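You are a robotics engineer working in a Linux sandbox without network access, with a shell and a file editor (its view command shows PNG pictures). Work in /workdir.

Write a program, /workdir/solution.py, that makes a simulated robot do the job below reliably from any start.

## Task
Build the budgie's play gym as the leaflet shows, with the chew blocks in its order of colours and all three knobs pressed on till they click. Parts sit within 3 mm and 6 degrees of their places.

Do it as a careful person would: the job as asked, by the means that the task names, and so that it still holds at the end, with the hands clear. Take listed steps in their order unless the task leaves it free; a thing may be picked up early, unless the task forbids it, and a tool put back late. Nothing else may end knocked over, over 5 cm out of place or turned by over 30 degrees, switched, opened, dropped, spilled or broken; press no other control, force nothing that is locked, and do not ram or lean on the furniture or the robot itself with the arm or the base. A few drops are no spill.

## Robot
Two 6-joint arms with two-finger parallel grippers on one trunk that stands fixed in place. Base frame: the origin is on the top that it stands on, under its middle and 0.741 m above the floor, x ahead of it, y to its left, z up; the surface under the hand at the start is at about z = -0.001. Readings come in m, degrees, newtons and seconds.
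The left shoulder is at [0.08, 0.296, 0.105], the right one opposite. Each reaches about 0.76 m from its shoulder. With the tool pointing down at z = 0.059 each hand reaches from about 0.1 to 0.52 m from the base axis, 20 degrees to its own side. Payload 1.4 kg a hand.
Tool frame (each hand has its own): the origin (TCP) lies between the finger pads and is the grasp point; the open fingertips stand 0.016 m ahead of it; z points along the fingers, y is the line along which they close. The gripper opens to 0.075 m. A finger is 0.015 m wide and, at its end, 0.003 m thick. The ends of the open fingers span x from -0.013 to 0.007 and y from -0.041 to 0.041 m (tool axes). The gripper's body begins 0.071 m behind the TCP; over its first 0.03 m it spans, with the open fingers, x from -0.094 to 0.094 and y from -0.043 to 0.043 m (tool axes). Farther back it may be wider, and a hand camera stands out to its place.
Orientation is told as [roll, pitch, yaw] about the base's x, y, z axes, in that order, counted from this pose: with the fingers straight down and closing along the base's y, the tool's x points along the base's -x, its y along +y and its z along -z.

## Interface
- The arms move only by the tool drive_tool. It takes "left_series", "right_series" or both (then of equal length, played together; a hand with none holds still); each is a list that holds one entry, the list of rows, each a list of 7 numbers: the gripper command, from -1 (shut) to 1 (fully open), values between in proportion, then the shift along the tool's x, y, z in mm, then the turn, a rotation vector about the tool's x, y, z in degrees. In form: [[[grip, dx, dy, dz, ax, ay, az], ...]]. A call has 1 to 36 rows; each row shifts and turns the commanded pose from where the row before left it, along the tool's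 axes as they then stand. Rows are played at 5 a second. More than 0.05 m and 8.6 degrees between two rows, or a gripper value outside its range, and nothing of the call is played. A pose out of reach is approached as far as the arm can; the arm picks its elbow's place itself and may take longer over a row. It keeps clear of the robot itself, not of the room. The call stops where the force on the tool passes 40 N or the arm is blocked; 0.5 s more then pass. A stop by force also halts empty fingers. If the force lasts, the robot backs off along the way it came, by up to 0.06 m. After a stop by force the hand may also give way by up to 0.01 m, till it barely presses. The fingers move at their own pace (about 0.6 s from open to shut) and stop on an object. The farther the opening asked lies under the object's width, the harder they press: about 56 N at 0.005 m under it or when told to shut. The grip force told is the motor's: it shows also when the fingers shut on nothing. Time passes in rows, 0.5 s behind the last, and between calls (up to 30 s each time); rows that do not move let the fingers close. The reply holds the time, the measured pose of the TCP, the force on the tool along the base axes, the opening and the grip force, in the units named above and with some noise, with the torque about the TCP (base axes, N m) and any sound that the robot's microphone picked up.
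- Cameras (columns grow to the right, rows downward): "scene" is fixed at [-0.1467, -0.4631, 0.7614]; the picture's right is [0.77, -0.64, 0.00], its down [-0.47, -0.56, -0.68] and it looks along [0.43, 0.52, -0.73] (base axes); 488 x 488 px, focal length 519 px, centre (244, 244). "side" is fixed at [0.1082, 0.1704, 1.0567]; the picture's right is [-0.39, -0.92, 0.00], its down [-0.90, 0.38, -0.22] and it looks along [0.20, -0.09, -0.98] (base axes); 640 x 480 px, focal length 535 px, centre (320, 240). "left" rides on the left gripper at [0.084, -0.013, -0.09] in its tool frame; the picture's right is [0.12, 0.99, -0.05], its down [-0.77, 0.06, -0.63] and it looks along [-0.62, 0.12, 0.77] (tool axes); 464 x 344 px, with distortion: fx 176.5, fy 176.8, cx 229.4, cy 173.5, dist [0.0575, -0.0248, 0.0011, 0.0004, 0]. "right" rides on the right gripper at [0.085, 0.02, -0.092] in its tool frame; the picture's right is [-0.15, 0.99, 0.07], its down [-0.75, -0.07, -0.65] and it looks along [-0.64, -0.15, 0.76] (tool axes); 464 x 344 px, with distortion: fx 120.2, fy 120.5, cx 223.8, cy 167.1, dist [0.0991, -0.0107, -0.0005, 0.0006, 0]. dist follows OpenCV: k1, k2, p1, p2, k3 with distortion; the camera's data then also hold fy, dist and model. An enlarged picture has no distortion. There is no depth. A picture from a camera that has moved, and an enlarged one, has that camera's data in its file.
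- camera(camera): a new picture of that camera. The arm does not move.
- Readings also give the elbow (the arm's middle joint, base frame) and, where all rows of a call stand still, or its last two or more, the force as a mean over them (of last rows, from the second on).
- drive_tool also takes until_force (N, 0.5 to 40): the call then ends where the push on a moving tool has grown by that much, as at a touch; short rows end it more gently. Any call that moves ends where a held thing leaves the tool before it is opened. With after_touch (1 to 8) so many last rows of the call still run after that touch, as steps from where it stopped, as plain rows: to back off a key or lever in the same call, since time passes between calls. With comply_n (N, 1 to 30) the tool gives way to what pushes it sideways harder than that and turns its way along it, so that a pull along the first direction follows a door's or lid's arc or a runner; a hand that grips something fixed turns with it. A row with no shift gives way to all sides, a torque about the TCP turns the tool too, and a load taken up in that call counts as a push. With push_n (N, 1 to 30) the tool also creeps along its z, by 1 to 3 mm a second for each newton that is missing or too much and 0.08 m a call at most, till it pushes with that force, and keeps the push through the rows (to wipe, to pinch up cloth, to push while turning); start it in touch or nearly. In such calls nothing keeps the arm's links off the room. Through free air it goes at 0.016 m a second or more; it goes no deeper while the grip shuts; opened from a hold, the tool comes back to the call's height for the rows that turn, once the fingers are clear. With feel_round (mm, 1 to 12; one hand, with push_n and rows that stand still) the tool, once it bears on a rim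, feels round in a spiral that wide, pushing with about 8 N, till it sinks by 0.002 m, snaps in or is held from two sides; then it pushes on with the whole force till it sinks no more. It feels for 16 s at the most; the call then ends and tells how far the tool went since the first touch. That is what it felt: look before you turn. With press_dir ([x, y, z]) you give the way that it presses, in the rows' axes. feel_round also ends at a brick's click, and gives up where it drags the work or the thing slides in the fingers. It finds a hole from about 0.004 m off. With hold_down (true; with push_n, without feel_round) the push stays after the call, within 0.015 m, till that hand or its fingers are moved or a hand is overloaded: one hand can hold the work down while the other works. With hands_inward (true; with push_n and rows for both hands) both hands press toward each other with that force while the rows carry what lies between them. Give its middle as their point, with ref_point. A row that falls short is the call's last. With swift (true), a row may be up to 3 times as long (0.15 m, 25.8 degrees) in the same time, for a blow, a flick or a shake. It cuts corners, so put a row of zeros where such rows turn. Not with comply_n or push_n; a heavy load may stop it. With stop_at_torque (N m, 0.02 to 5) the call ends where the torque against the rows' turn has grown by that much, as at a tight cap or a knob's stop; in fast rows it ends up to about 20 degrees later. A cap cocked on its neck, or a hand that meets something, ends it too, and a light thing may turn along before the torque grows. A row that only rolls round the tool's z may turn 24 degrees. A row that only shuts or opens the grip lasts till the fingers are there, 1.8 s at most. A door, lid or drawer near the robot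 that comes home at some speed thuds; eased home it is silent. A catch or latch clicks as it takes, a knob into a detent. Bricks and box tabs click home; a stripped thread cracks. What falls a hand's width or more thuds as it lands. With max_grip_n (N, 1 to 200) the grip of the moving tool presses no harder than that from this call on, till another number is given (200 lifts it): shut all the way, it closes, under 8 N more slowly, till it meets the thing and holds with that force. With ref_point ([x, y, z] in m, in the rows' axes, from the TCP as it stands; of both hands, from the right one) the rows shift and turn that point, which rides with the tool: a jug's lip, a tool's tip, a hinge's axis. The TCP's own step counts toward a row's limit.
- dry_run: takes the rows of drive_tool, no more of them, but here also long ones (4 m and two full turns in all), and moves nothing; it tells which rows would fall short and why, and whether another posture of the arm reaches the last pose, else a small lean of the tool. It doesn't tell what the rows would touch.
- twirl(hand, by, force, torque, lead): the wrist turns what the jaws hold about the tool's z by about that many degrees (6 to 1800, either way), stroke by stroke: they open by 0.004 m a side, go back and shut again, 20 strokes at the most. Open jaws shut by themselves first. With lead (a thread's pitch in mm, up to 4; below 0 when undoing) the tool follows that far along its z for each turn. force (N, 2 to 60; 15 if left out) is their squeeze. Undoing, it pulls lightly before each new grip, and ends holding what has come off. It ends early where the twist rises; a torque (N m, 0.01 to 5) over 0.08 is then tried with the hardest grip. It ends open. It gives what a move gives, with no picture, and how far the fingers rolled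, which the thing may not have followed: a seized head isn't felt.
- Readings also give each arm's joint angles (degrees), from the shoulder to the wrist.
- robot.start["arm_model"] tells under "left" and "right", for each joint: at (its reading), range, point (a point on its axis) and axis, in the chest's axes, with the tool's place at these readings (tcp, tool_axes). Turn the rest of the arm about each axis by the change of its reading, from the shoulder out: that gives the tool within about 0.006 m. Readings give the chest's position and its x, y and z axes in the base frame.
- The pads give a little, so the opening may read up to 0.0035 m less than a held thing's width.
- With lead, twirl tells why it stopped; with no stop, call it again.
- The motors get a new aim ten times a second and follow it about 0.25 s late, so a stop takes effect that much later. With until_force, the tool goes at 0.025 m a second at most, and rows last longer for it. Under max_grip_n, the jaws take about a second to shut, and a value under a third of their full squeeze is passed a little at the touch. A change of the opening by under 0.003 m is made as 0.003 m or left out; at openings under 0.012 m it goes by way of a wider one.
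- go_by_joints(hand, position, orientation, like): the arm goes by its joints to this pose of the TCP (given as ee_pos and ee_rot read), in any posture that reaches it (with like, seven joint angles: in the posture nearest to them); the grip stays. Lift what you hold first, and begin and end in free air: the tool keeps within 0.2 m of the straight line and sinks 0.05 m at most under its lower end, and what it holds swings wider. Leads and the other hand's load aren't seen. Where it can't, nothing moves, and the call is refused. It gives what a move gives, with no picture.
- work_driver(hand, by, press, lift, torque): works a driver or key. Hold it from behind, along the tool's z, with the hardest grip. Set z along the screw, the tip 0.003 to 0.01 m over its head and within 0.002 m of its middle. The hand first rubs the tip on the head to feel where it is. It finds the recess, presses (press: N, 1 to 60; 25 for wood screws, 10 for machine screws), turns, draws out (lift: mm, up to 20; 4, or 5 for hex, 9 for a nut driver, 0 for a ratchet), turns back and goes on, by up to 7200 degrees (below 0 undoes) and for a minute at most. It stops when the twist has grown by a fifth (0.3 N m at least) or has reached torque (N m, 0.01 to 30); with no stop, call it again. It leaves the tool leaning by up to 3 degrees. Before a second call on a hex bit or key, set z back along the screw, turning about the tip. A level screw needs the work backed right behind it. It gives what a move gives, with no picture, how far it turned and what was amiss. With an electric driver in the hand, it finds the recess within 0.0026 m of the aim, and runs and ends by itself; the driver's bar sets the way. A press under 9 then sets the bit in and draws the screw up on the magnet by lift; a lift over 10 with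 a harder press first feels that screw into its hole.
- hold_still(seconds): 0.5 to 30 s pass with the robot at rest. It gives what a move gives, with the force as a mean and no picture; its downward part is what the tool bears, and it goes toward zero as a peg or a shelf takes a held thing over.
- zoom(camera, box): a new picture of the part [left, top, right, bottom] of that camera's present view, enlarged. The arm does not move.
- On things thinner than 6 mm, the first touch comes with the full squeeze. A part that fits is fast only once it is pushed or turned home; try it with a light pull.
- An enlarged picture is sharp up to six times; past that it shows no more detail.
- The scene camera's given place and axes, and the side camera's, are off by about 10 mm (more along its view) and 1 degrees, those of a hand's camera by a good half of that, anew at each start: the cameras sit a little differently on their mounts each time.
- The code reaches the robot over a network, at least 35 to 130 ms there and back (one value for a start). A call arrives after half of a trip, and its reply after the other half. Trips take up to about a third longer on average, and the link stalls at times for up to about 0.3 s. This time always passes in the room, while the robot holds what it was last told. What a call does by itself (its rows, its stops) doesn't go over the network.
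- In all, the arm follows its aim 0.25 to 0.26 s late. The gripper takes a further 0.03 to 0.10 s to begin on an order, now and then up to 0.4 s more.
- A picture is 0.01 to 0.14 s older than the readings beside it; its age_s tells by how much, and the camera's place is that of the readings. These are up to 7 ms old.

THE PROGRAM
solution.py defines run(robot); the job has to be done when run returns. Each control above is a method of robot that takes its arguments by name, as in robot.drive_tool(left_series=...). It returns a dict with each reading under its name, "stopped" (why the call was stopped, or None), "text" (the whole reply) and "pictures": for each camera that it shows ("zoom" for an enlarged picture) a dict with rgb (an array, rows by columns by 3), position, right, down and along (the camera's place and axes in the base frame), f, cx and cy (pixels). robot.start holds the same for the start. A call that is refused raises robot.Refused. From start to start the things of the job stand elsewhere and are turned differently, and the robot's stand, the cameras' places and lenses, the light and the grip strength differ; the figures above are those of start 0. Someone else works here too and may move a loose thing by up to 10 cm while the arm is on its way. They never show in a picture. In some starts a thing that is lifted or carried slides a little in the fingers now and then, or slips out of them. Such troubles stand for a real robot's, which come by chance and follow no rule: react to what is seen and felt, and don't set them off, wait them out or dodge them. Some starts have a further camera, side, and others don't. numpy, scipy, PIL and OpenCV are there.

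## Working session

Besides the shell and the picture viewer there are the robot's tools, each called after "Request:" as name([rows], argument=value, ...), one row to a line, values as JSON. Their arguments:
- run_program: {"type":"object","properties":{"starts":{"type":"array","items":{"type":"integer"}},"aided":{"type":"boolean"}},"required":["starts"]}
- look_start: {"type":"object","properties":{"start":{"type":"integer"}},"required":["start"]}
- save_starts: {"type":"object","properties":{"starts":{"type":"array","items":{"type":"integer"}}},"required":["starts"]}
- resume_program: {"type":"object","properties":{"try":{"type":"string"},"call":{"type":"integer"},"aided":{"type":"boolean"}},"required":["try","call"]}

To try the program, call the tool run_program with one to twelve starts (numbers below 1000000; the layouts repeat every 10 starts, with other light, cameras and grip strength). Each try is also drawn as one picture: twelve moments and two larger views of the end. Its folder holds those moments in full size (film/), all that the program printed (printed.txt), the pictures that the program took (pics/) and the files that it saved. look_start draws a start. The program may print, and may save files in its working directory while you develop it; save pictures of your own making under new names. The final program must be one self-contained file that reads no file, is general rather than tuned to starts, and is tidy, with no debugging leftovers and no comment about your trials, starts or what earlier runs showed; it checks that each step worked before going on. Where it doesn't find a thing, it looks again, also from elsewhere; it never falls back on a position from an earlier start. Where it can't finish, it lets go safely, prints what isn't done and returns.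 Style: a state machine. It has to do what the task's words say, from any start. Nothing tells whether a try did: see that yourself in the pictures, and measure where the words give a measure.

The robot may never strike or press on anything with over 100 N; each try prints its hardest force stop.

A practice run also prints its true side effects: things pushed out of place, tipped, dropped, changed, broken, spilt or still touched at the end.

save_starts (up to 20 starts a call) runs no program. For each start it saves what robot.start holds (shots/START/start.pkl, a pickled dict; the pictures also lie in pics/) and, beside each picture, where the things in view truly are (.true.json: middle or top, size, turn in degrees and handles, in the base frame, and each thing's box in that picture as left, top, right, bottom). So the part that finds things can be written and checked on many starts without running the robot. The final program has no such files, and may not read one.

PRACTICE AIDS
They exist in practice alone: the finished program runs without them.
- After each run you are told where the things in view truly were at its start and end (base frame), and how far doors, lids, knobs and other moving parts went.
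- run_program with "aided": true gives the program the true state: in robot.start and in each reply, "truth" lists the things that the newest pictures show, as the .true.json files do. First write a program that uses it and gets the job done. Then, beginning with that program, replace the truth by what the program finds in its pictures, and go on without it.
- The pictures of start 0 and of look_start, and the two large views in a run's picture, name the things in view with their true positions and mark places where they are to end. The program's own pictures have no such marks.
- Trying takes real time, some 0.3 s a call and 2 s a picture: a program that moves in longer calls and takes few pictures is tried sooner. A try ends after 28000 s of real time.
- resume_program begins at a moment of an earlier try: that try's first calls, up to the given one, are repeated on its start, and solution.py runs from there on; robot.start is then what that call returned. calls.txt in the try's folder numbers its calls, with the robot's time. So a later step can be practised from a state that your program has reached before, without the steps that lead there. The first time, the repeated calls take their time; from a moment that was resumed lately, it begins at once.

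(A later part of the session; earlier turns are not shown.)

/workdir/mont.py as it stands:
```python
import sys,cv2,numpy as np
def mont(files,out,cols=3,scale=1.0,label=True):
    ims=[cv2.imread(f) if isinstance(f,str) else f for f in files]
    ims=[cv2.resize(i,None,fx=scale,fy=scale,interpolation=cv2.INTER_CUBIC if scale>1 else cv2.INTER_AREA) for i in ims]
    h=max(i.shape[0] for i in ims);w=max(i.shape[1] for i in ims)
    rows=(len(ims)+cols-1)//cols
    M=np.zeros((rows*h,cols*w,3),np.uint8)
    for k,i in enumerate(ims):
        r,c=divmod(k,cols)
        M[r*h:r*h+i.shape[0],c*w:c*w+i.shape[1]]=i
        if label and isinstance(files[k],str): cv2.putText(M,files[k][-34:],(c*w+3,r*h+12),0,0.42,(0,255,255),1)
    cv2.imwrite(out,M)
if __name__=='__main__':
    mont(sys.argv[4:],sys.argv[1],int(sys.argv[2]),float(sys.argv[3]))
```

```bash
cd /workdir && python3 - <<'E'
import pickle,numpy as np
np.set_printoptions(precision=5,suppress=True)
out=[];cams={'left':[],'right':[]}
for s in range(20):
    st=pickle.load(open(f'shots/{s}/start.pkl','rb'))
    for h in('left','right'):
        m=st['arm_model'][h];P=np.array(m['point']);A=np.array(m['axis']);q=np.radians(m['at'])
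        R=np.array(m['tool_axes']).T;t=np.array(m['tcp'])
        k=np.linalg.lstsq(np.c_[A[5],-A[6]],P[6]-P[5],rcond=None)[0]
        W=P[5]+k[0]*A[5]; gap=np.linalg.norm(W-P[6]-k[1]*A[6])
        rad=np.cross(A[1],[0,0,1])
        u=P[3]-P[1];f=P[4]-P[3];w=W-P[4]
        ang=lambda v:np.arctan2(v@rad,v[2])
        out.append([np.linalg.norm((P[1]-P[0])[:2]),np.linalg.norm(u),ang(u)-q[1],np.linalg.norm(f),ang(f)-q[1]-q[3],np.linalg.norm(w),(ang(w)-q[1]-q[3]-q[4]+1)%(2*np.pi)-1,w@A[1],gap,*(R.T@(t-W)),st[h+'_ee_pos'][2]-t[2]])
        p=st['pictures'][h]
        cams[h].append([*(R.T@(p['position']-st[h+'_ee_pos'])),*(R.T@p['along']),*(R.T@p['right']),p['f'],p['cx'],p['cy'],*p['dist'][:2]])
out=np.array(out);print(out.mean(0));print(out.std(0))
for h in cams:
    c=np.array(cams[h]);print(h);print(c.mean(0));print(c.std(0));print(c.min(0));print(c.max(0))
E
python3 mont.py v/a.png 4 1 shots/{1,2,4,5,7,15}/pics/000_{left,right}.png
```

```text
[ 0.02001  0.26403 -0.00009  0.25224 -0.24017  0.074   -0.00013 -0.00001
  0.00003  0.04401  0.00001  0.1663   0.105  ]
[0.00001 0.00003 0.00015 0.00005 0.0002  0.00004 0.00054 0.00004 0.00002
 0.00004 0.00005 0.00005 0.00011]
left
[  0.07868  -0.01535  -0.09     -0.64809   0.13008   0.74791   0.19797
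   0.97782   0.00338 153.915   232.315   171.98      0.06599  -0.01446]
[ 0.00409  0.0041   0.00175  0.03557  0.03639  0.03361  0.05005  0.01038
  0.04537 17.8713   6.22361  4.85259  0.01929  0.01044]
[  0.07257  -0.02269  -0.093    -0.70563   0.0734    0.69691   0.11304
   0.95648  -0.07301 119.8     219.7     164.        0.0347   -0.033  ]
[  0.08523  -0.01026  -0.08684  -0.58375   0.19386   0.80856   0.29121
   0.99352   0.07501 182.5     244.3     182.3       0.1       0.0011 ]
right
[  0.0809    0.01604  -0.09072  -0.63263  -0.13152   0.76043  -0.19931
   0.97745   0.00343 156.445   233.865   172.01      0.07477  -0.01832]
[ 0.00349  0.00347  0.00166  0.03881  0.03923  0.03401  0.04904  0.0104
  0.04892 23.85667  5.82136  5.06151  0.02126  0.01432]
[  0.07477   0.01096  -0.09354  -0.70932  -0.20253   0.69418  -0.28564
   0.95704  -0.09469 120.2     223.8     161.7       0.0325   -0.0521 ]
[  0.08758   0.02283  -0.08752  -0.57628  -0.06571   0.80648  -0.11178
   0.99265   0.07903 209.8     241.6     181.5       0.1       0.0041 ]
```

View /workdir/v/a.png

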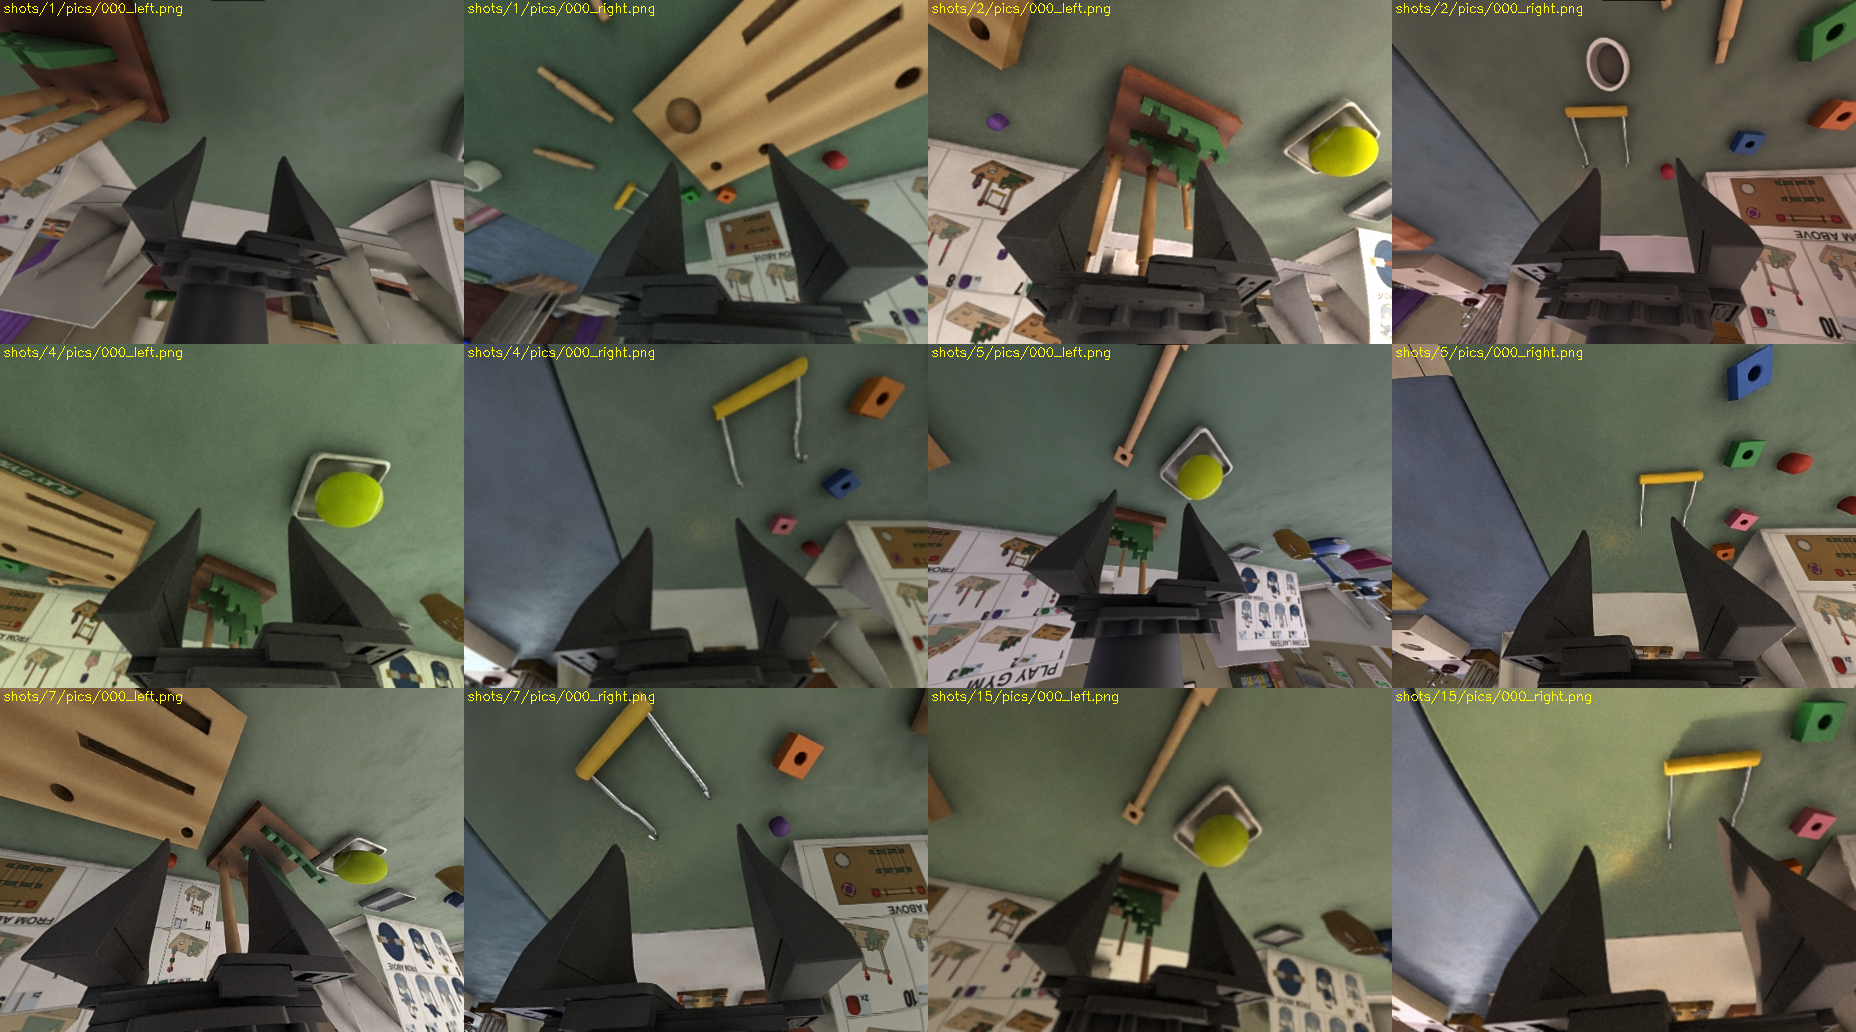

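```bash
mkdir -p /workdir/src && cd /workdir && cat > src/a_geom.py <<'E'
import itertools
from dataclasses import dataclass, field

import cv2
import numpy as np
from scipy.optimize import least_squares
from scipy.spatial.transform import Rotation

MM = 1e-3
DEG = np.pi / 180
X, Y, Z = np.eye(3)
HANDS = ("left", "right")


# ---------------------------------------------------------------- poses

def norm(v):
    return np.linalg.norm(v, axis=-1)


def unit(v):
    v = np.asarray(v, float)
    return v / np.maximum(norm(v), 1e-12)[..., None]


def pose(shift=(0, 0, 0), turn=(0, 0, 0)):
    """4 x 4 pose from a position and a rotation vector."""
    T = np.eye(4)
    T[:3, :3] = cv2.Rodrigues(np.array(turn, float))[0]
    T[:3, 3] = shift
    return T


def spin(axis, angle):
    return pose(turn=np.asarray(axis) * angle)


def inverse(T):
    return np.linalg.inv(T)


def apply(T, points):
    return np.asarray(points) @ T[:3, :3].T + T[:3, 3]


def rotvec(T):
    return Rotation.from_matrix(T[..., :3, :3]).as_rotvec()


def twist(T):
    return np.r_[T[:3, 3], rotvec(T)]


def shifted(T, shift):
    return pose(shift) @ T


def wrap(angle):
    return (angle + np.pi) % (2 * np.pi) - np.pi


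# ---------------------------------------------------------------- arm kinematics

ARM_BASE = {"left": np.array([0.06, 0.3, 0.105]), "right": np.array([0.06, -0.3, 0.105])}
SHOULDER, UPPER_ARM, FOREARM, FOREARM_BEND, WRIST = 0.02, 0.264, 0.25224, -0.24017, 0.074
TCP_FROM_WRIST = np.array([0.044, 0.0, 0.1663])
JOINT_LOW = np.array([-140, -88, 20, -88, -88, -118]) * DEG
JOINT_HIGH = np.array([140, 118, 175, 88, 88, 118]) * DEG


def axis_turns(axis, angles):
    """Rotation matrices about a coordinate axis, one for each angle."""
    i, j = (axis + 1) % 3, (axis + 2) % 3
    R = np.zeros(np.shape(angles) + (3, 3))
    R[..., axis, axis] = 1
    R[..., i, i] = R[..., j, j] = np.cos(angles)
    R[..., j, i] = np.sin(angles)
    R[..., i, j] = -np.sin(angles)
    return R


def arm_chain(hand, q):
    """Tool pose, joint points and joint axes for joint angles of shape (..., 6)."""
    q = np.asarray(q, float)
    heading = axis_turns(2, q[..., 0])
    outward, across, up = heading[..., 0], heading[..., 1], heading[..., 2]
    lean = np.cumsum(q[..., 1:4], axis=-1)
    points = [ARM_BASE[hand] + 0 * up, ARM_BASE[hand] + SHOULDER * outward]
    for k, (length, bend) in enumerate(((UPPER_ARM, 0), (FOREARM, FOREARM_BEND), (WRIST, 0))):
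        angle = lean[..., k, None] + bend
        points.append(points[-1] + length * (np.sin(angle) * outward + np.cos(angle) * up))
    pitched = heading @ axis_turns(1, lean[..., 2])
    T = np.zeros(q.shape[:-1] + (4, 4))
    T[..., :3, :3] = pitched @ axis_turns(0, q[..., 4]) @ axis_turns(2, q[..., 5])
    T[..., :3, 3] = points[-1] + T[..., :3, :3] @ TCP_FROM_WRIST
    T[..., 3, 3] = 1
    axes = [up, across, across, across, pitched[..., 0], T[..., :3, 2]]
    return T, np.stack(points + points[-1:], -2), np.stack(axes, -2)


def tool_pose(hand, q):
    return arm_chain(hand, q)[0]


def joints_for(hand, T):
    """Elbow-up joint angles for tool poses of shape (..., 4, 4), whether in range or not."""
    R = T[..., :3, :3]
    wrist = T[..., :3, 3] - R @ TCP_FROM_WRIST - ARM_BASE[hand]
    heading = np.arctan2(wrist[..., 1], wrist[..., 0])
    M = axis_turns(2, -heading) @ R
    pitch = np.arctan2(-M[..., 0, 2], -M[..., 2, 2]) + np.pi
    out = np.hypot(wrist[..., 0], wrist[..., 1]) - SHOULDER - WRIST * np.sin(pitch)
    up = wrist[..., 2] - WRIST * np.cos(pitch)
    cosine = (out ** 2 + up ** 2 - UPPER_ARM ** 2 - FOREARM ** 2) / (2 * UPPER_ARM * FOREARM)
    bend = np.arccos(np.clip(cosine, -1, 1))
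    shoulder = np.arctan2(out, up) - np.arctan2(FOREARM * np.sin(bend), UPPER_ARM + FOREARM * np.cos(bend))
    elbow = bend - FOREARM_BEND
    return np.stack([heading, shoulder, elbow, wrap(pitch - shoulder - elbow),
                     -np.arcsin(np.clip(M[..., 1, 2], -1, 1)), np.arctan2(M[..., 1, 0], M[..., 1, 1])], -1)


def joint_room(q):
    """How far the tightest joint is from the end of its range; negative if beyond."""
    return np.minimum(q - JOINT_LOW, JOINT_HIGH - q).min(-1)
E
python3 - <<'E'
exec(open('/workdir/src/a_geom.py').read())
q=np.array([0.57, 25.88, 73.82, 81.33, -0.81, 1.06])*DEG
T=tool_pose('right',q);print(T.round(4),joints_for('right',T)/DEG)
print('tilt range (outward +), margin 4deg; rows z, cols r')
rs=np.arange(0.15,0.72,0.05)
print('     ',' '.join('%9.2f'%r for r in rs))
for z in (0.01,0.05,0.1,0.15,0.2,0.25,0.3,0.35,0.4):
    l=[]
    for r in rs:
        ts=np.arange(-60,121)
        Ts=np.array([pose([0.06+r,-0.3,z],[0,np.pi-t*DEG,0]) for t in ts])
        ok=ts[joint_room(joints_for('right',Ts))>4*DEG]
        l.append('%4d..%-3d'%(ok.min(),ok.max()) if len(ok) else '    -    ')
    print('%.2f '%z,' '.join(l))
E
```

```text
[[-0.9998  0.0088 -0.0181  0.3985]
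 [ 0.0086  0.9999  0.014  -0.2935]
 [ 0.0182  0.0138 -0.9997  0.1209]
 [ 0.      0.      0.      1.    ]] [ 0.57 25.88 73.82 81.33 -0.81  1.06]
tilt range (outward +), margin 4deg; rows z, cols r
           0.15      0.20      0.25      0.30      0.35      0.40      0.45      0.50      0.55      0.60      0.65      0.70
0.01   -55..46   -44..48   -35..53   -27..62   -19..76   -11..79    -2..83     8..87    20..91    31..97    43..104   56..116
0.05   -42..51   -34..60   -27..62   -20..68   -13..81    -6..85     2..87    11..91    23..95    34..100   45..107   58..117
0.10   -22..57   -19..69   -15..74   -10..78    -5..88     1..92     8..94    17..97    27..100   38..105   49..111   61..120
0.15     0..64    -3..75    -2..86     0..88     4..97     9..100   15..101   23..103   33..106   43..110   54..116   66..120
0.20    18..72    12..82    10..98    11..100   13..109   17..107   23..108   30..109   40..112   50..115   60..120   71..120
0.25    32..75    25..92    22..110   22..112   23..116   26..115   31..114   39..115   47..118   56..120   66..120   78..120
0.30    43..75    36..103   33..120   32..120   33..120   35..120   40..120   48..120   56..120   64..120   74..120   86..120
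0.35    52..75    47..119   43..120   42..120   42..120   45..120   50..120   57..120   64..120   72..120   82..120   95..120
0.40    61..75    56..120   53..120   52..120   52..120   55..120   61..120   67..120   73..120   81..120   91..120  106..120
```

```bash
cd /workdir && cat > dev0.py <<'E'
exec(open('/workdir/src/a_geom.py').read())
import pickle
DOWN=np.diag([-1.,1,-1])
def read_pose(r,h):
    T=np.eye(4);T[:3,:3]=Rotation.from_euler('xyz',r[h+'_ee_rot'],degrees=True).as_matrix()@DOWN;T[:3,3]=r[h+'_ee_pos'];return T
class A:
    def __init__(s,robot,h):
        s.robot=robot;s.h=h;s.r=robot.start;s.cmd=read_pose(s.r,h);s.g=1
    def T(s): return read_pose(s.r,s.h)
    def q(s): return joints_for(s.h,s.T())
    def qc(s): return joints_for(s.h,s.cmd)
    def play(s,Ts,**k):
        rows=[]
        for T in Ts:
            D=inverse(s.cmd)@T;s.cmd=T
            rows.append([s.g,*map(float,D[:3,3]/MM),*map(float,rotvec(D)/DEG)])
        for i in range(0,len(rows),36):
            s.r=s.robot.drive_tool(**{s.h+'_series':[rows[i:i+36]]},**k)
            if s.r['stopped']: print('STOP',s.r['stopped'])
        return s.r
    def goq(s,q,hold=2):
        q0=s.qc()
        for n in range(1,200):
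            Ts=tool_pose(s.h,q0+(q-q0)*np.linspace(0,1,n+1)[:,None])
            D=inverse(Ts[:-1])@Ts[1:]
            if norm(D[:,:3,3]).max()<0.04 and norm(rotvec(D)).max()<8*DEG: break
        return s.play(list(Ts[1:])+[Ts[-1]]*hold)
    def go(s,T,**k):
        q=joints_for(s.h,T); assert joint_room(q)>0,q/DEG
        return s.goq(q,**k)
    def grip(s,w):
        s.g=w/0.0375-1; return s.play([s.cmd])
def polar(h,az,r,z,tilt,roll=0,side=0):
    b=ARM_BASE[h]*[1,1,0]
    return pose(b,Z*az*DEG)@pose([r,0,z],Y*(180-tilt)*DEG)@spin(X,side*DEG)@spin(Z,roll*DEG)
def campose(p):
    T=np.eye(4);T[:3,:3]=np.c_[p['right'],p['down'],p['along']];T[:3,3]=p['position'];return T
def proj(p,P):
    Pc=apply(inverse(campose(p)),np.atleast_2d(P))
    K=np.array([[p['f'],0,p['cx']],[0,p.get('fy',p['f']),p['cy']],[0,0,1]])
    return cv2.projectPoints(Pc,np.zeros(3),np.zeros(3),K,np.array(p.get('dist',np.zeros(5)),float))[0][:,0]
def zoomat(robot,cam,p,P,pad=0):
    uv=proj(p,P);H,W=p['rgb'].shape[:2]
    lo=np.clip(uv.min(0)-pad,0,[W-20,H-20]);hi=np.clip(uv.max(0)+pad,lo+20,[W,H])
    return robot.zoom(camera=cam,box=[int(v) for v in(*lo,*hi)])['pictures']['zoom']
E
cat > solution.py <<'E'
exec(open('/workdir/dev0.py').read())
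def run(robot):
    L,R=A(robot,'left'),A(robot,'right')
    out={}
    L.go(shifted(L.cmd,[-0.03,0,0.03])@spin(Y,-8*DEG))
    L.go(polar('left',10,0.2,0.3,45))
    R.go(polar('right',10,0.3,0.3,45))
    side=robot.start['pictures']['side']
    for name in ('y','x','-y'):
        p=np.array([0.45,-0.2,0.36]);v=unit(side['position']-p);z=unit(np.cross(np.cross(v,[1,0.3,0]),v))
        T=pose(p);T[:3,2]=z
        if name=='y': T[:3,1]=v;T[:3,0]=np.cross(v,z)
        elif name=='-y': T[:3,1]=-v;T[:3,0]=np.cross(-v,z)
        else: T[:3,0]=-v;T[:3,1]=np.cross(z,-v)
        R.go(T)
        for w in (0.075,0.02):
            R.grip(w)
            Tm=R.T()
            box=np.array(list(itertools.product((-.12,.12),(-.12,.12),(-.25,.04))))
            out[name,w,0]=(Tm,zoomat(robot,'side',side,apply(Tm,box)))
            box=np.array(list(itertools.product((-.06,.06),(-.06,.06),(-.08,.04))))
            out[name,w,1]=(Tm,zoomat(robot,'side',side,apply(Tm,box)))
    out['arm']=(R.T(),robot.camera(camera='scene')['pictures']['scene'])
    R.go(polar('right',-30,0.3,0.1,0))
    for w in (0.075,0.04,0.018,0):
        R.grip(w)
        p=robot.camera(camera='right')['pictures']['right']
        out['f',w,0]=(R.T(),p)
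        box=np.array(list(itertools.product((-.015,.01),(-w/2-.012,w/2+.012),(-.02,.02))))
        out['f',w,1]=(R.T(),zoomat(robot,'right',p,apply(R.T(),box)))
    pickle.dump(out,open('out.pkl','wb'))
E
```

```text
(no output)
```

Request:
run_program(starts=[3], aided=true)

```text
start 3: the program ran to its end; ended at 36 s after 38 calls; force stops 0; side effects: none; picture: runs/005_start3/film.png
truly, at the start (base frame, m): play gym board middle [0.349, 0.093, 0.007], turned -106.0 degrees; swing post middle [0.55, 0.273, 0.099], turned -58.0 degrees; swing post middle [0.567, 0.334, 0.099], turned 131.0 degrees; top beam middle [0.329, 0.441, -0.003], turned 154.0 degrees; yellow swing middle [0.379, -0.319, 0.001], turned -123.0 degrees; ladder side middle [0.511, 0.35, 0.048], turned 75.0 degrees; ladder side middle [0.46, 0.364, 0.048], turned 75.0 degrees; ladder rung middle [0.161, 0.037, -0.002], turned -90.0 degrees; ladder rung middle [0.293, -0.122, -0.002], turned -106.0 degrees; ladder rung middle [0.287, -0.186, -0.002], turned -93.0 degrees; chew post middle [0.584, 0.396, 0.059], turned 7.0 degrees; blue chew block middle [0.181, 0.112, 0.0], turned 104.0 degrees; orange chew block middle [0.24, -0.318, 0.0], turned 58.0 degrees; green chew block middle [0.299, -0.253, 0.0], turned -96.0 degrees; pink chew block middle [0.49, 0.062, 0.0], turned -105.0 degrees; treat cup middle [0.514, 0.152, 0.009], turned 24.0 degrees
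truly, at the end (base frame, m): play gym board middle [0.349, 0.093, 0.007], turned -106.0 degrees; swing post middle [0.55, 0.273, 0.099], turned -58.0 degrees; swing post middle [0.567, 0.334, 0.099], turned 131.0 degrees; top beam middle [0.329, 0.441, -0.003], turned 154.0 degrees; yellow swing middle [0.379, -0.319, 0.001], turned -123.0 degrees; ladder side middle [0.511, 0.35, 0.048], turned 75.0 degrees; ladder side middle [0.46, 0.364, 0.048], turned 75.0 degrees; ladder rung middle [0.161, 0.037, -0.002], turned -90.0 degrees; ladder rung middle [0.293, -0.122, -0.002], turned -106.0 degrees; ladder rung middle [0.287, -0.186, -0.002], turned -93.0 degrees; chew post middle [0.584, 0.396, 0.059], turned 7.0 degrees; blue chew block middle [0.181, 0.112, 0.0], turned 104.0 degrees; orange chew block middle [0.24, -0.318, 0.0], turned 58.0 degrees; green chew block middle [0.299, -0.253, 0.0], turned -96.0 degrees; pink chew block middle [0.49, 0.062, 0.0], turned -105.0 degrees; treat cup middle [0.514, 0.152, 0.009], turned 24.0 degrees
```

```bash
cd /workdir && python3 - <<'E'
exec(open('dev0.py').read())
from mont import mont
import glob
o=pickle.load(open(sorted(glob.glob('runs/*_start3/out.pkl'))[-1],'rb'))
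ims=[]
for k in [('y',0.075,0),('x',0.075,0),('x',0.02,0),('y',0.02,1),('x',0.075,1),('x',0.02,1)]:
    T,p=o[k]
    S=2 if k[2]==0 else 4.5
    us=(np.arange(640)-320)/S; zs=(np.arange(640)-(560 if k[2]==0 else 460))/S
    U,ZZ=np.meshgrid(us,zs)
    P=np.stack([U,0*U,ZZ] if k[0]=='y' else [0*U-20,U,ZZ],-1).reshape(-1,3)*MM
    Pc=apply(inverse(campose(p))@T,P);uv=(Pc[:,:2]/Pc[:,2:]*p['f']+[p['cx'],p['cy']]).reshape(640,640,2).astype('f')
    im=cv2.remap(p['rgb'][:,:,::-1].copy(),uv[...,0],uv[...,1],cv2.INTER_LINEAR)
    im=(255*(im/255.)**0.6).astype(np.uint8)
    st=20 if k[2]==0 else 10
    ov=im.copy()
    for a in range(-300,300,st):
        x=int(a*S+320);y=int((a-zs[0])*S)
        cv2.line(ov,(x,0),(x,640),(0,255,255),1);cv2.line(ov,(0,y),(640,y),(0,255,255),1)
    im=cv2.addWeighted(im,.8,ov,.2,0)
    for a in range(-300,300,st):
        x=int(a*S+320);y=int((a-zs[0])*S)
        cv2.putText(im,str(a),(x-10,635),0,.35,(0,0,255));cv2.putText(im,str(a),(0,y+3),0,.35,(0,0,255))
    ims.append(im)
mont(ims,'v/a.png',3)
mont([(255*(o['f',w,i][1]['rgb'][:,:,::-1]/255.)**.7).astype(np.uint8) for i in (0,1) for w in (0.075,0.04,0.018,0)],'v/b.png',4)
E
```

```text
(no output)
```

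View /workdir/v/a.png

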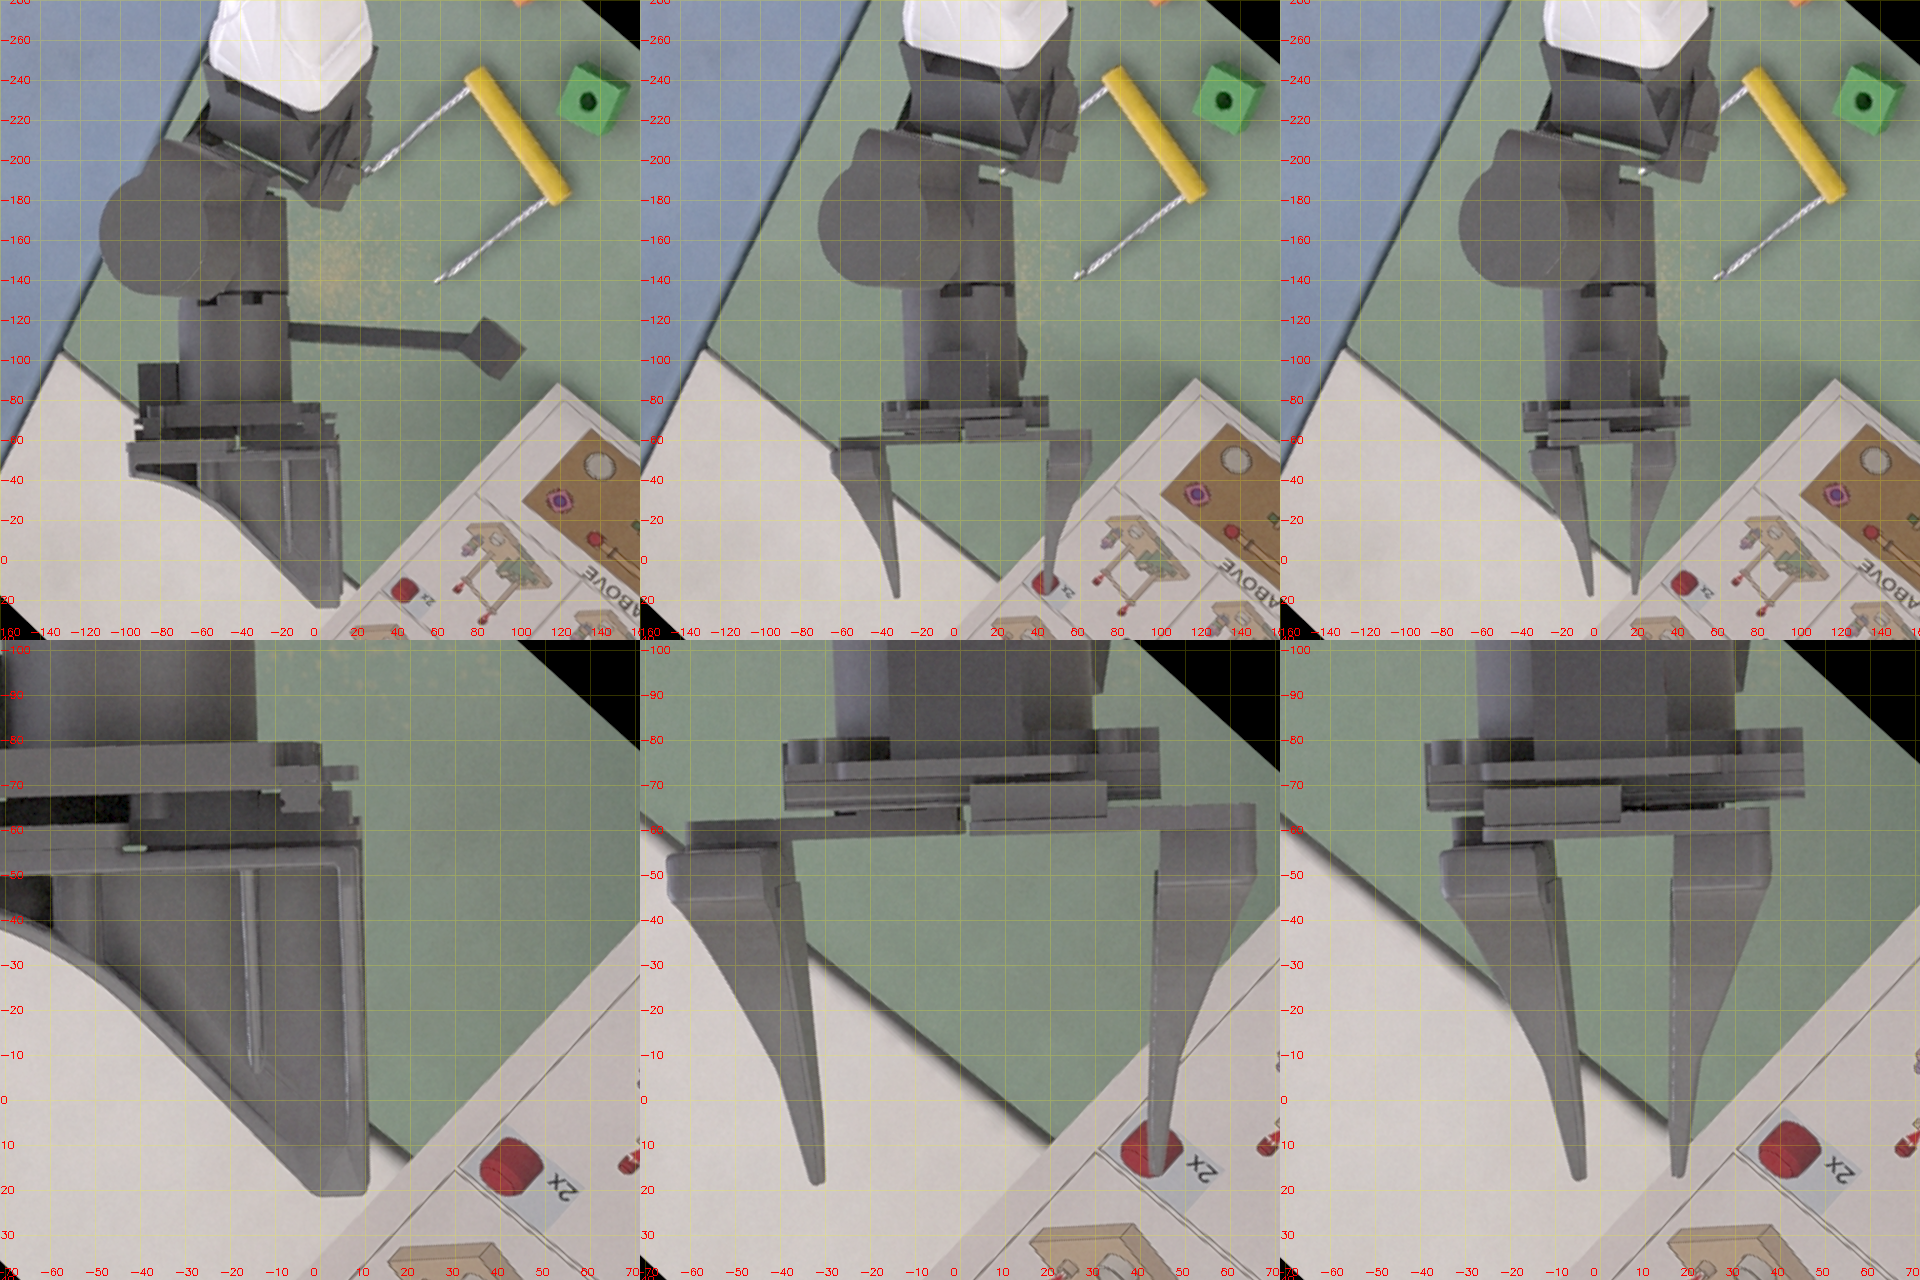

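View /workdir/v/b.png

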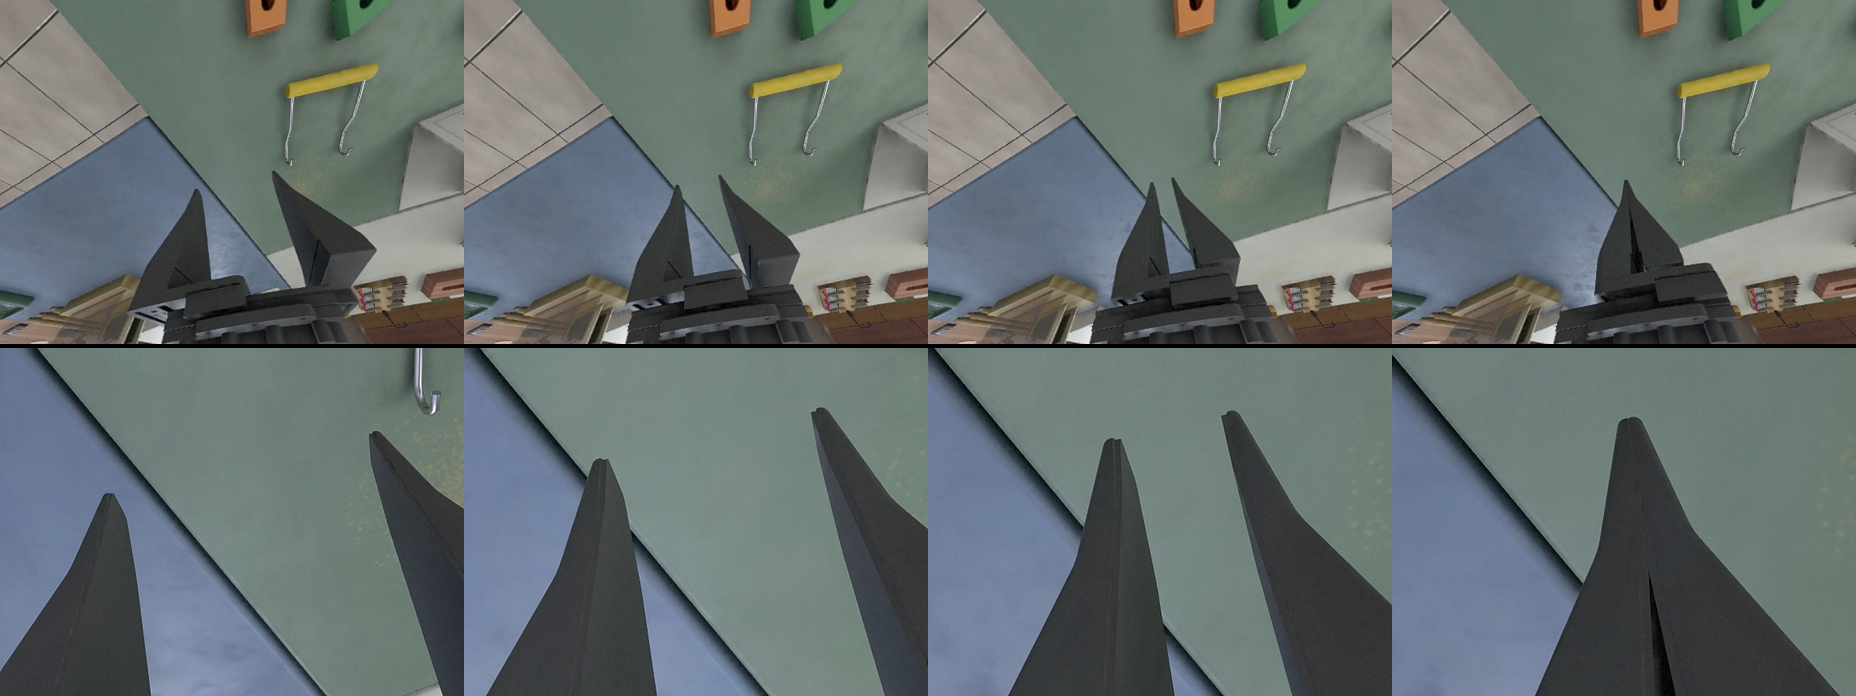

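```bash
cd /workdir && cat > dev1.py <<'E'
exec(open('/workdir/dev0.py').read())
FING=[(x,z,r) for z,r,xs in((14.5,1.5,(5.5,-3.5)),(6,2.5,(4.5,-4,-12)),(-4,3.5,(3.5,-8,-20)),(-15,5,(2,-14,-30)),(-28,7.5,(0,-20,-40)),(-42,10.5,(-3,-30,-57)),(-54,13,(-5,-32,-60,-86))) for x in xs]
def balls(h,q,w=75):
    B=[(x,sg*(w/2+r),z,r) for x,z,r in FING for sg in(-1,1)]+[(x,y,-70,13) for x in(-4,-30,-58,-85) for y in(-30,0,30)]+[(-44,0,-100,32),(-44,0,-130,32),(88,17*(1 if h=='right' else -1),-100,25)]
    B=np.array(B)*MM
    T,P,Ax=arm_chain(h,q)
    c=np.einsum('nij,kj->nki',T[:,:3,:3],B[:,:3])+T[:,None,:3,3]
    e=[P[:,4],P[:,4]-0.04*Ax[:,4]]+[P[:,2]+(P[:,3]-P[:,2])*t for t in(0,.25,.5,.75,1)]
    return np.concatenate([c,np.stack(e,1)],1),np.r_[B[:,3],[.045]*7]
def clear(h,q,boxes,zt):
    c,r=balls(h,q);d=(c[...,2]-r-zt).min(1)
    for T,half in boxes:
        l=np.abs(apply(inverse(T),c))-half
        d=np.minimum(d,(norm(np.maximum(l,0))+np.minimum(l.max(-1),0)-r).min(1))
    return d
def truth_boxes(truth):
    B=[];zt=0
    for t in truth:
        n=t['name'];h=np.array(t['size'])/2
        if t['tilt']>45: h=np.array([.055,.055,.012])
        B.append((pose(t['centre'],Z*t['yaw']*DEG),h))
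        if 'board' in n: zt=t['foot_top_z'][0]
    B.append((pose([0,0,.3]),np.array([.06,.06,.5])))
    return B,zt
E
cat > solution.py <<'E'
exec(open('/workdir/dev1.py').read())
def run(robot):
    rng=np.random.default_rng(0)
    truth=robot.start['truth'];boxes,zt=truth_boxes(truth)
    boxes.append((pose([0.61,0.0,.15],Z*-15*DEG),np.array([.07,.23,.15])))
    boxes.append((pose([0.33,0.52,.03]),np.array([.08,.08,.05])))
    arms={h:A(robot,h) for h in HANDS};out=[]
    mount={h:inverse(arms[h].T())@campose(robot.start['pictures'][h]) for h in HANDS}
    home={h:joints_for(h,polar(h,15 if h=='left' else -15,0.2,0.25,35)) for h in HANDS}
    for h in HANDS:
        a=arms[h];a.go(shifted(a.cmd,[-0.1,0,0.01]));a.goq(home[h])
    def corners(t,pad=0.012):
        h=np.array(t['size'])/2
        if t['tilt']>45: h=np.array([h[0],h[2],h[1]])
        return apply(pose(t['centre'],Z*t['yaw']*DEG),np.array(list(itertools.product((-1,1),repeat=3)))*(h+pad))
    by={}
    for t in truth: by.setdefault(t['name'],t)
    by['red knob']=dict(name='red knob',centre=[0.205,-0.305,0.01],size=[.035,.035,.025],yaw=0,tilt=0)
    by['purple knob']=dict(name='purple knob',centre=[0.465,0.08,0.01],size=[.035,.035,.025],yaw=0,tilt=0)
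    for cam in('scene','side'):
        if cam not in robot.start['pictures']: continue
        p=robot.camera(camera=cam)['pictures'][cam]
        for n,t in by.items():
            out.append(dict(cam=cam,name=n,wide=p,zoom=zoomat(robot,cam,p,corners(t,.025))))
    jobs={'right':[('play gym board',22,.22,.4),('ladder rung',3,.1,.16),('green chew block',3,.1,.15),('treat cup',3,.1,.16),('yellow swing',5,.13,.2),('red knob',3,.1,.15)],
          'left':[('play gym board',22,.22,.4),('top beam',4,.13,.2),('ladder side',4,.13,.25),('swing post',3,.2,.3),('chew post',3,.15,.3),('purple knob',3,.1,.2)]}
    for h in HANDS:
        a=arms[h]
        for name,n,dlo,dhi in jobs[h]:
            t=by[name];C=corners(t,0)
            q=rng.uniform(np.array([-80,-30,50,0,-45,-112])*DEG,np.array([80,70,150,85,45,112])*DEG,(150000,6))
            Tc=tool_pose(h,q)@mount[h]
            Pc=np.einsum('nji,nkj->nki',Tc[:,:3,:3],C[None]-Tc[:,None,:3,3]);uv=Pc[...,:2]/Pc[...,2:]
            d=norm(Pc.mean(1))
            ok=(Pc[...,2].min(1)>0.02)&(np.abs(uv[...,0]).max(1)<1)&(uv[...,1].min(1)>-.85)&(uv[...,1].max(1)<0.03)&(d>dlo)&(d<dhi)
            q=q[ok][:1500];q=q[clear(h,q,boxes,zt)>0.03];print(h,name,len(q))
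            k=0
            for qi in q:
                if k>=n: break
                free=lambda a_,b_:clear(h,np.linspace(a_,b_,30),boxes,zt).min()>0.025
                if not free(qi,home[h]): continue
                if not free(a.qc(),qi): a.goq(home[h],0)
                a.goq(qi,3);k+=1
                p=robot.camera(camera=h)['pictures'][h]
                out.append(dict(cam=h,name=name,wide=p,zoom=zoomat(robot,h,p,corners(t,0.005),12),q=a.q(),qc=qi,r={k_:v for k_,v in a.r.items() if k_.startswith(h)}))
        a.goq(home[h])
    pickle.dump((robot.start,by,out),open('out.pkl','wb'))
E
```

```text
(no output)
```

Request:
run_program(starts=[2,12,22], aided=true)

```text
start 2: the program ran to its end; ended at 284 s after 278 calls; force stops 0; side effects: none; picture: runs/006_start2/film.png
truly, at the start (base frame, m): play gym board middle [0.247, 0.053, 0.013], turned -121.0 degrees; swing post middle [0.487, 0.243, 0.096], turned 108.0 degrees; swing post middle [0.501, 0.298, 0.096], turned 71.0 degrees; top beam middle [0.236, 0.301, 0.005], turned 133.0 degrees; yellow swing middle [0.403, -0.354, 0.008], turned -99.0 degrees; ladder side middle [0.451, 0.311, 0.05], turned 76.0 degrees; ladder side middle [0.405, 0.323, 0.05], turned 76.0 degrees; ladder rung middle [0.188, -0.157, 0.006], turned -80.0 degrees; ladder rung middle [0.304, -0.188, 0.006], turned -97.0 degrees; ladder rung middle [0.251, -0.254, 0.006], turned -78.0 degrees; chew post middle [0.516, 0.353, 0.06], turned 151.0 degrees; blue chew block middle [0.447, -0.146, 0.008], turned -107.0 degrees; orange chew block middle [0.43, -0.061, 0.008], turned 71.0 degrees; green chew block middle [0.346, -0.106, 0.008], turned 110.0 degrees; pink chew block middle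 [0.05, -0.109, 0.008], turned -100.0 degrees; treat cup middle [0.318, -0.311, 0.015], turned -110.0 degrees
truly, at the end (base frame, m): play gym board middle [0.247, 0.053, 0.013], turned -121.0 degrees; swing post middle [0.487, 0.243, 0.096], turned 108.0 degrees; swing post middle [0.501, 0.298, 0.096], turned 71.0 degrees; top beam middle [0.236, 0.301, 0.005], turned 133.0 degrees; yellow swing middle [0.403, -0.354, 0.008], turned -99.0 degrees; ladder side middle [0.451, 0.311, 0.05], turned 76.0 degrees; ladder side middle [0.405, 0.323, 0.05], turned 76.0 degrees; ladder rung middle [0.188, -0.157, 0.006], turned -80.0 degrees; ladder rung middle [0.304, -0.188, 0.006], turned -97.0 degrees; ladder rung middle [0.251, -0.254, 0.006], turned -78.0 degrees; chew post middle [0.516, 0.353, 0.06], turned 151.0 degrees; blue chew block middle [0.447, -0.146, 0.008], turned -107.0 degrees; orange chew block middle [0.43, -0.061, 0.008], turned 71.0 degrees; green chew block middle [0.346, -0.106, 0.008], turned 110.0 degrees; pink chew block middle [0.05, -0.109, 0.008], turned -100.0 degrees; treat cup middle [0.318, -0.311, 0.015], turned -110.0 degrees
left play gym board 39
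left top beam 48
left ladder side 150
left swing post 448
left chew post 556
left purple knob 55
right play gym board 60
right ladder rung 10
right green chew block 21
right treat cup 27
right yellow swing 52
right red knob 12

start 12: the program ran to its end; ended at 278 s after 278 calls; force stops 4, the hardest at 78 N; side effects: gym beam is still touched; picture: runs/006_start12/film.png
truly, at the start (base frame, m): play gym board middle [0.247, 0.053, 0.013], turned -121.0 degrees; swing post middle [0.487, 0.243, 0.096], turned 108.0 degrees; swing post middle [0.501, 0.298, 0.096], turned 71.0 degrees; top beam middle [0.236, 0.301, 0.005], turned 133.0 degrees; yellow swing middle [0.403, -0.354, 0.008], turned -99.0 degrees; ladder side middle [0.451, 0.311, 0.05], turned 76.0 degrees; ladder side middle [0.405, 0.323, 0.05], turned 76.0 degrees; ladder rung middle [0.188, -0.157, 0.006], turned -80.0 degrees; ladder rung middle [0.304, -0.188, 0.006], turned -97.0 degrees; ladder rung middle [0.251, -0.254, 0.006], turned -78.0 degrees; chew post middle [0.516, 0.353, 0.06], turned 151.0 degrees; blue chew block middle [0.447, -0.146, 0.008], turned -107.0 degrees; orange chew block middle [0.43, -0.061, 0.008], turned 71.0 degrees; green chew block middle [0.346, -0.106, 0.008], turned 110.0 degrees; pink chew block middle [0.05, -0.109, 0.008], turned -100.0 degrees; treat cup middle [0.318, -0.311, 0.015], turned -110.0 degrees
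truly, at the end (base frame, m): play gym board middle [0.22, 0.025, 0.013], turned -110.0 degrees; swing post middle [0.487, 0.243, 0.096], turned 108.0 degrees; swing post middle [0.501, 0.298, 0.096], turned 71.0 degrees; top beam middle [0.192, 0.25, 0.005], turned 127.0 degrees; yellow swing middle [0.403, -0.354, 0.008], turned -99.0 degrees; ladder side middle [0.451, 0.311, 0.05], turned 76.0 degrees; ladder side middle [0.41, 0.321, 0.05], turned 76.0 degrees; ladder rung middle [0.188, -0.157, 0.006], turned -80.0 degrees; ladder rung middle [0.304, -0.188, 0.006], turned -97.0 degrees; ladder rung middle [0.251, -0.254, 0.006], turned -78.0 degrees; chew post middle [0.516, 0.353, 0.06], turned 151.0 degrees; blue chew block middle [0.447, -0.146, 0.008], turned -107.0 degrees; orange chew block middle [0.43, -0.061, 0.008], turned 71.0 degrees; green chew block middle [0.346, -0.106, 0.008], turned 110.0 degrees; pink chew block middle [0.05, -0.109, 0.008], turned -100.0 degrees; treat cup middle [0.318, -0.311, 0.015], turned -110.0 degrees
left play gym board 24
left top beam 50
left ladder side 182
STOP stopped in row 6 (left hand): the force on the tool passed its limit at 78 N (the readings are from after the stop); the commanded pose is now the measured one
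STOP stopped in row 6 (left hand): the force on the tool passed its limit at 44 N (the readings are from after the stop); the commanded pose is now the measured one
left swing post 449
left chew post 564
STOP stopped in row 5 (left hand): the force on the tool passed its limit at 40 N (the readings are from after the stop); the commanded pose is now the measured one
left purple knob 64
STOP stopped in row 4 (left hand): the force on the tool passed its limit at 56 N (the readings are from after the stop); the commanded pose is now the measured one
right play gym board 55
right ladder rung 9
right green chew block 19
right treat cup 23
right yellow swing 50
right red knob 9

start 22: the program ran to its end; ended at 285 s after 279 calls; force stops 4, the hardest at 70 N; side effects: none; picture: runs/006_start22/film.png
truly, at the start (base frame, m): play gym board middle [0.247, 0.053, 0.013], turned -121.0 degrees; swing post middle [0.487, 0.243, 0.096], turned 108.0 degrees; swing post middle [0.501, 0.298, 0.096], turned 71.0 degrees; top beam middle [0.236, 0.301, 0.005], turned 133.0 degrees; yellow swing middle [0.403, -0.354, 0.008], turned -99.0 degrees; ladder side middle [0.451, 0.311, 0.05], turned 76.0 degrees; ladder side middle [0.405, 0.323, 0.05], turned 76.0 degrees; ladder rung middle [0.188, -0.157, 0.006], turned -80.0 degrees; ladder rung middle [0.304, -0.188, 0.006], turned -97.0 degrees; ladder rung middle [0.251, -0.254, 0.006], turned -78.0 degrees; chew post middle [0.516, 0.353, 0.06], turned 151.0 degrees; blue chew block middle [0.447, -0.146, 0.008], turned -107.0 degrees; orange chew block middle [0.43, -0.061, 0.008], turned 71.0 degrees; green chew block middle [0.346, -0.106, 0.008], turned 110.0 degrees; pink chew block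 middle [0.05, -0.109, 0.008], turned -100.0 degrees; treat cup middle [0.318, -0.311, 0.015], turned -110.0 degrees
truly, at the end (base frame, m): play gym board middle [0.243, 0.013, 0.013], turned -112.0 degrees; swing post middle [0.514, 0.21, 0.096], turned 154.0 degrees; swing post middle [0.482, 0.257, 0.096], turned 120.0 degrees; top beam middle [0.242, 0.325, 0.005], turned 83.0 degrees; yellow swing middle [0.403, -0.354, 0.008], turned -99.0 degrees; ladder side middle [0.439, 0.229, 0.05], turned 124.0 degrees; ladder side middle [0.401, 0.201, 0.05], turned 124.0 degrees; ladder rung middle [0.188, -0.157, 0.006], turned -80.0 degrees; ladder rung middle [0.304, -0.188, 0.006], turned -97.0 degrees; ladder rung middle [0.251, -0.254, 0.006], turned -78.0 degrees; chew post middle [0.45, 0.305, 0.06], turned -160.0 degrees; blue chew block middle [0.447, -0.146, 0.008], turned -107.0 degrees; orange chew block middle [0.43, -0.061, 0.008], turned 71.0 degrees; green chew block middle [0.346, -0.106, 0.008], turned 110.0 degrees; pink chew block middle [0.05, -0.109, 0.008], turned -100.0 degrees; treat cup middle [0.318, -0.311, 0.015], turned -110.0 degrees
left play gym board 44
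left top beam 47
left ladder side 160
STOP stopped in row 7 (left hand): the force on the tool passed its limit at 55 N (the readings are from after the stop); the commanded pose is now the measured one
STOP stopped in row 10 (left hand): the force on the tool passed its limit at 55 N (the readings are from after the stop); the commanded pose is now the measured one
STOP stopped in row 7 (left hand): the force on the tool passed its limit at 46 N (the readings are from after the stop); the commanded pose is now the measured one
left swing post 443
left chew post 564
left purple knob 61
STOP stopped in row 7 (left hand): the force on the tool passed its limit at 70 N (the readings are from after the stop); the commanded pose is now the measured one
right play gym board 73
right ladder rung 7
right green chew block 13
right treat cup 9
right yellow swing 32
right red knob 7
```

```bash
cd /workdir && python3 - <<'E'
import pickle,numpy as np
from mont import mont
st,by,o=pickle.load(open('runs/006_start2/out.pkl','rb'))
ims=[x['zoom']['rgb'][:,:,::-1] for x in o if x['cam'] in('left','right') and 'board' not in x['name']]
mont(ims[:16],'v/a.png',4);mont(ims[16:32],'v/b.png',4)
E
```

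```text
(no output)
```

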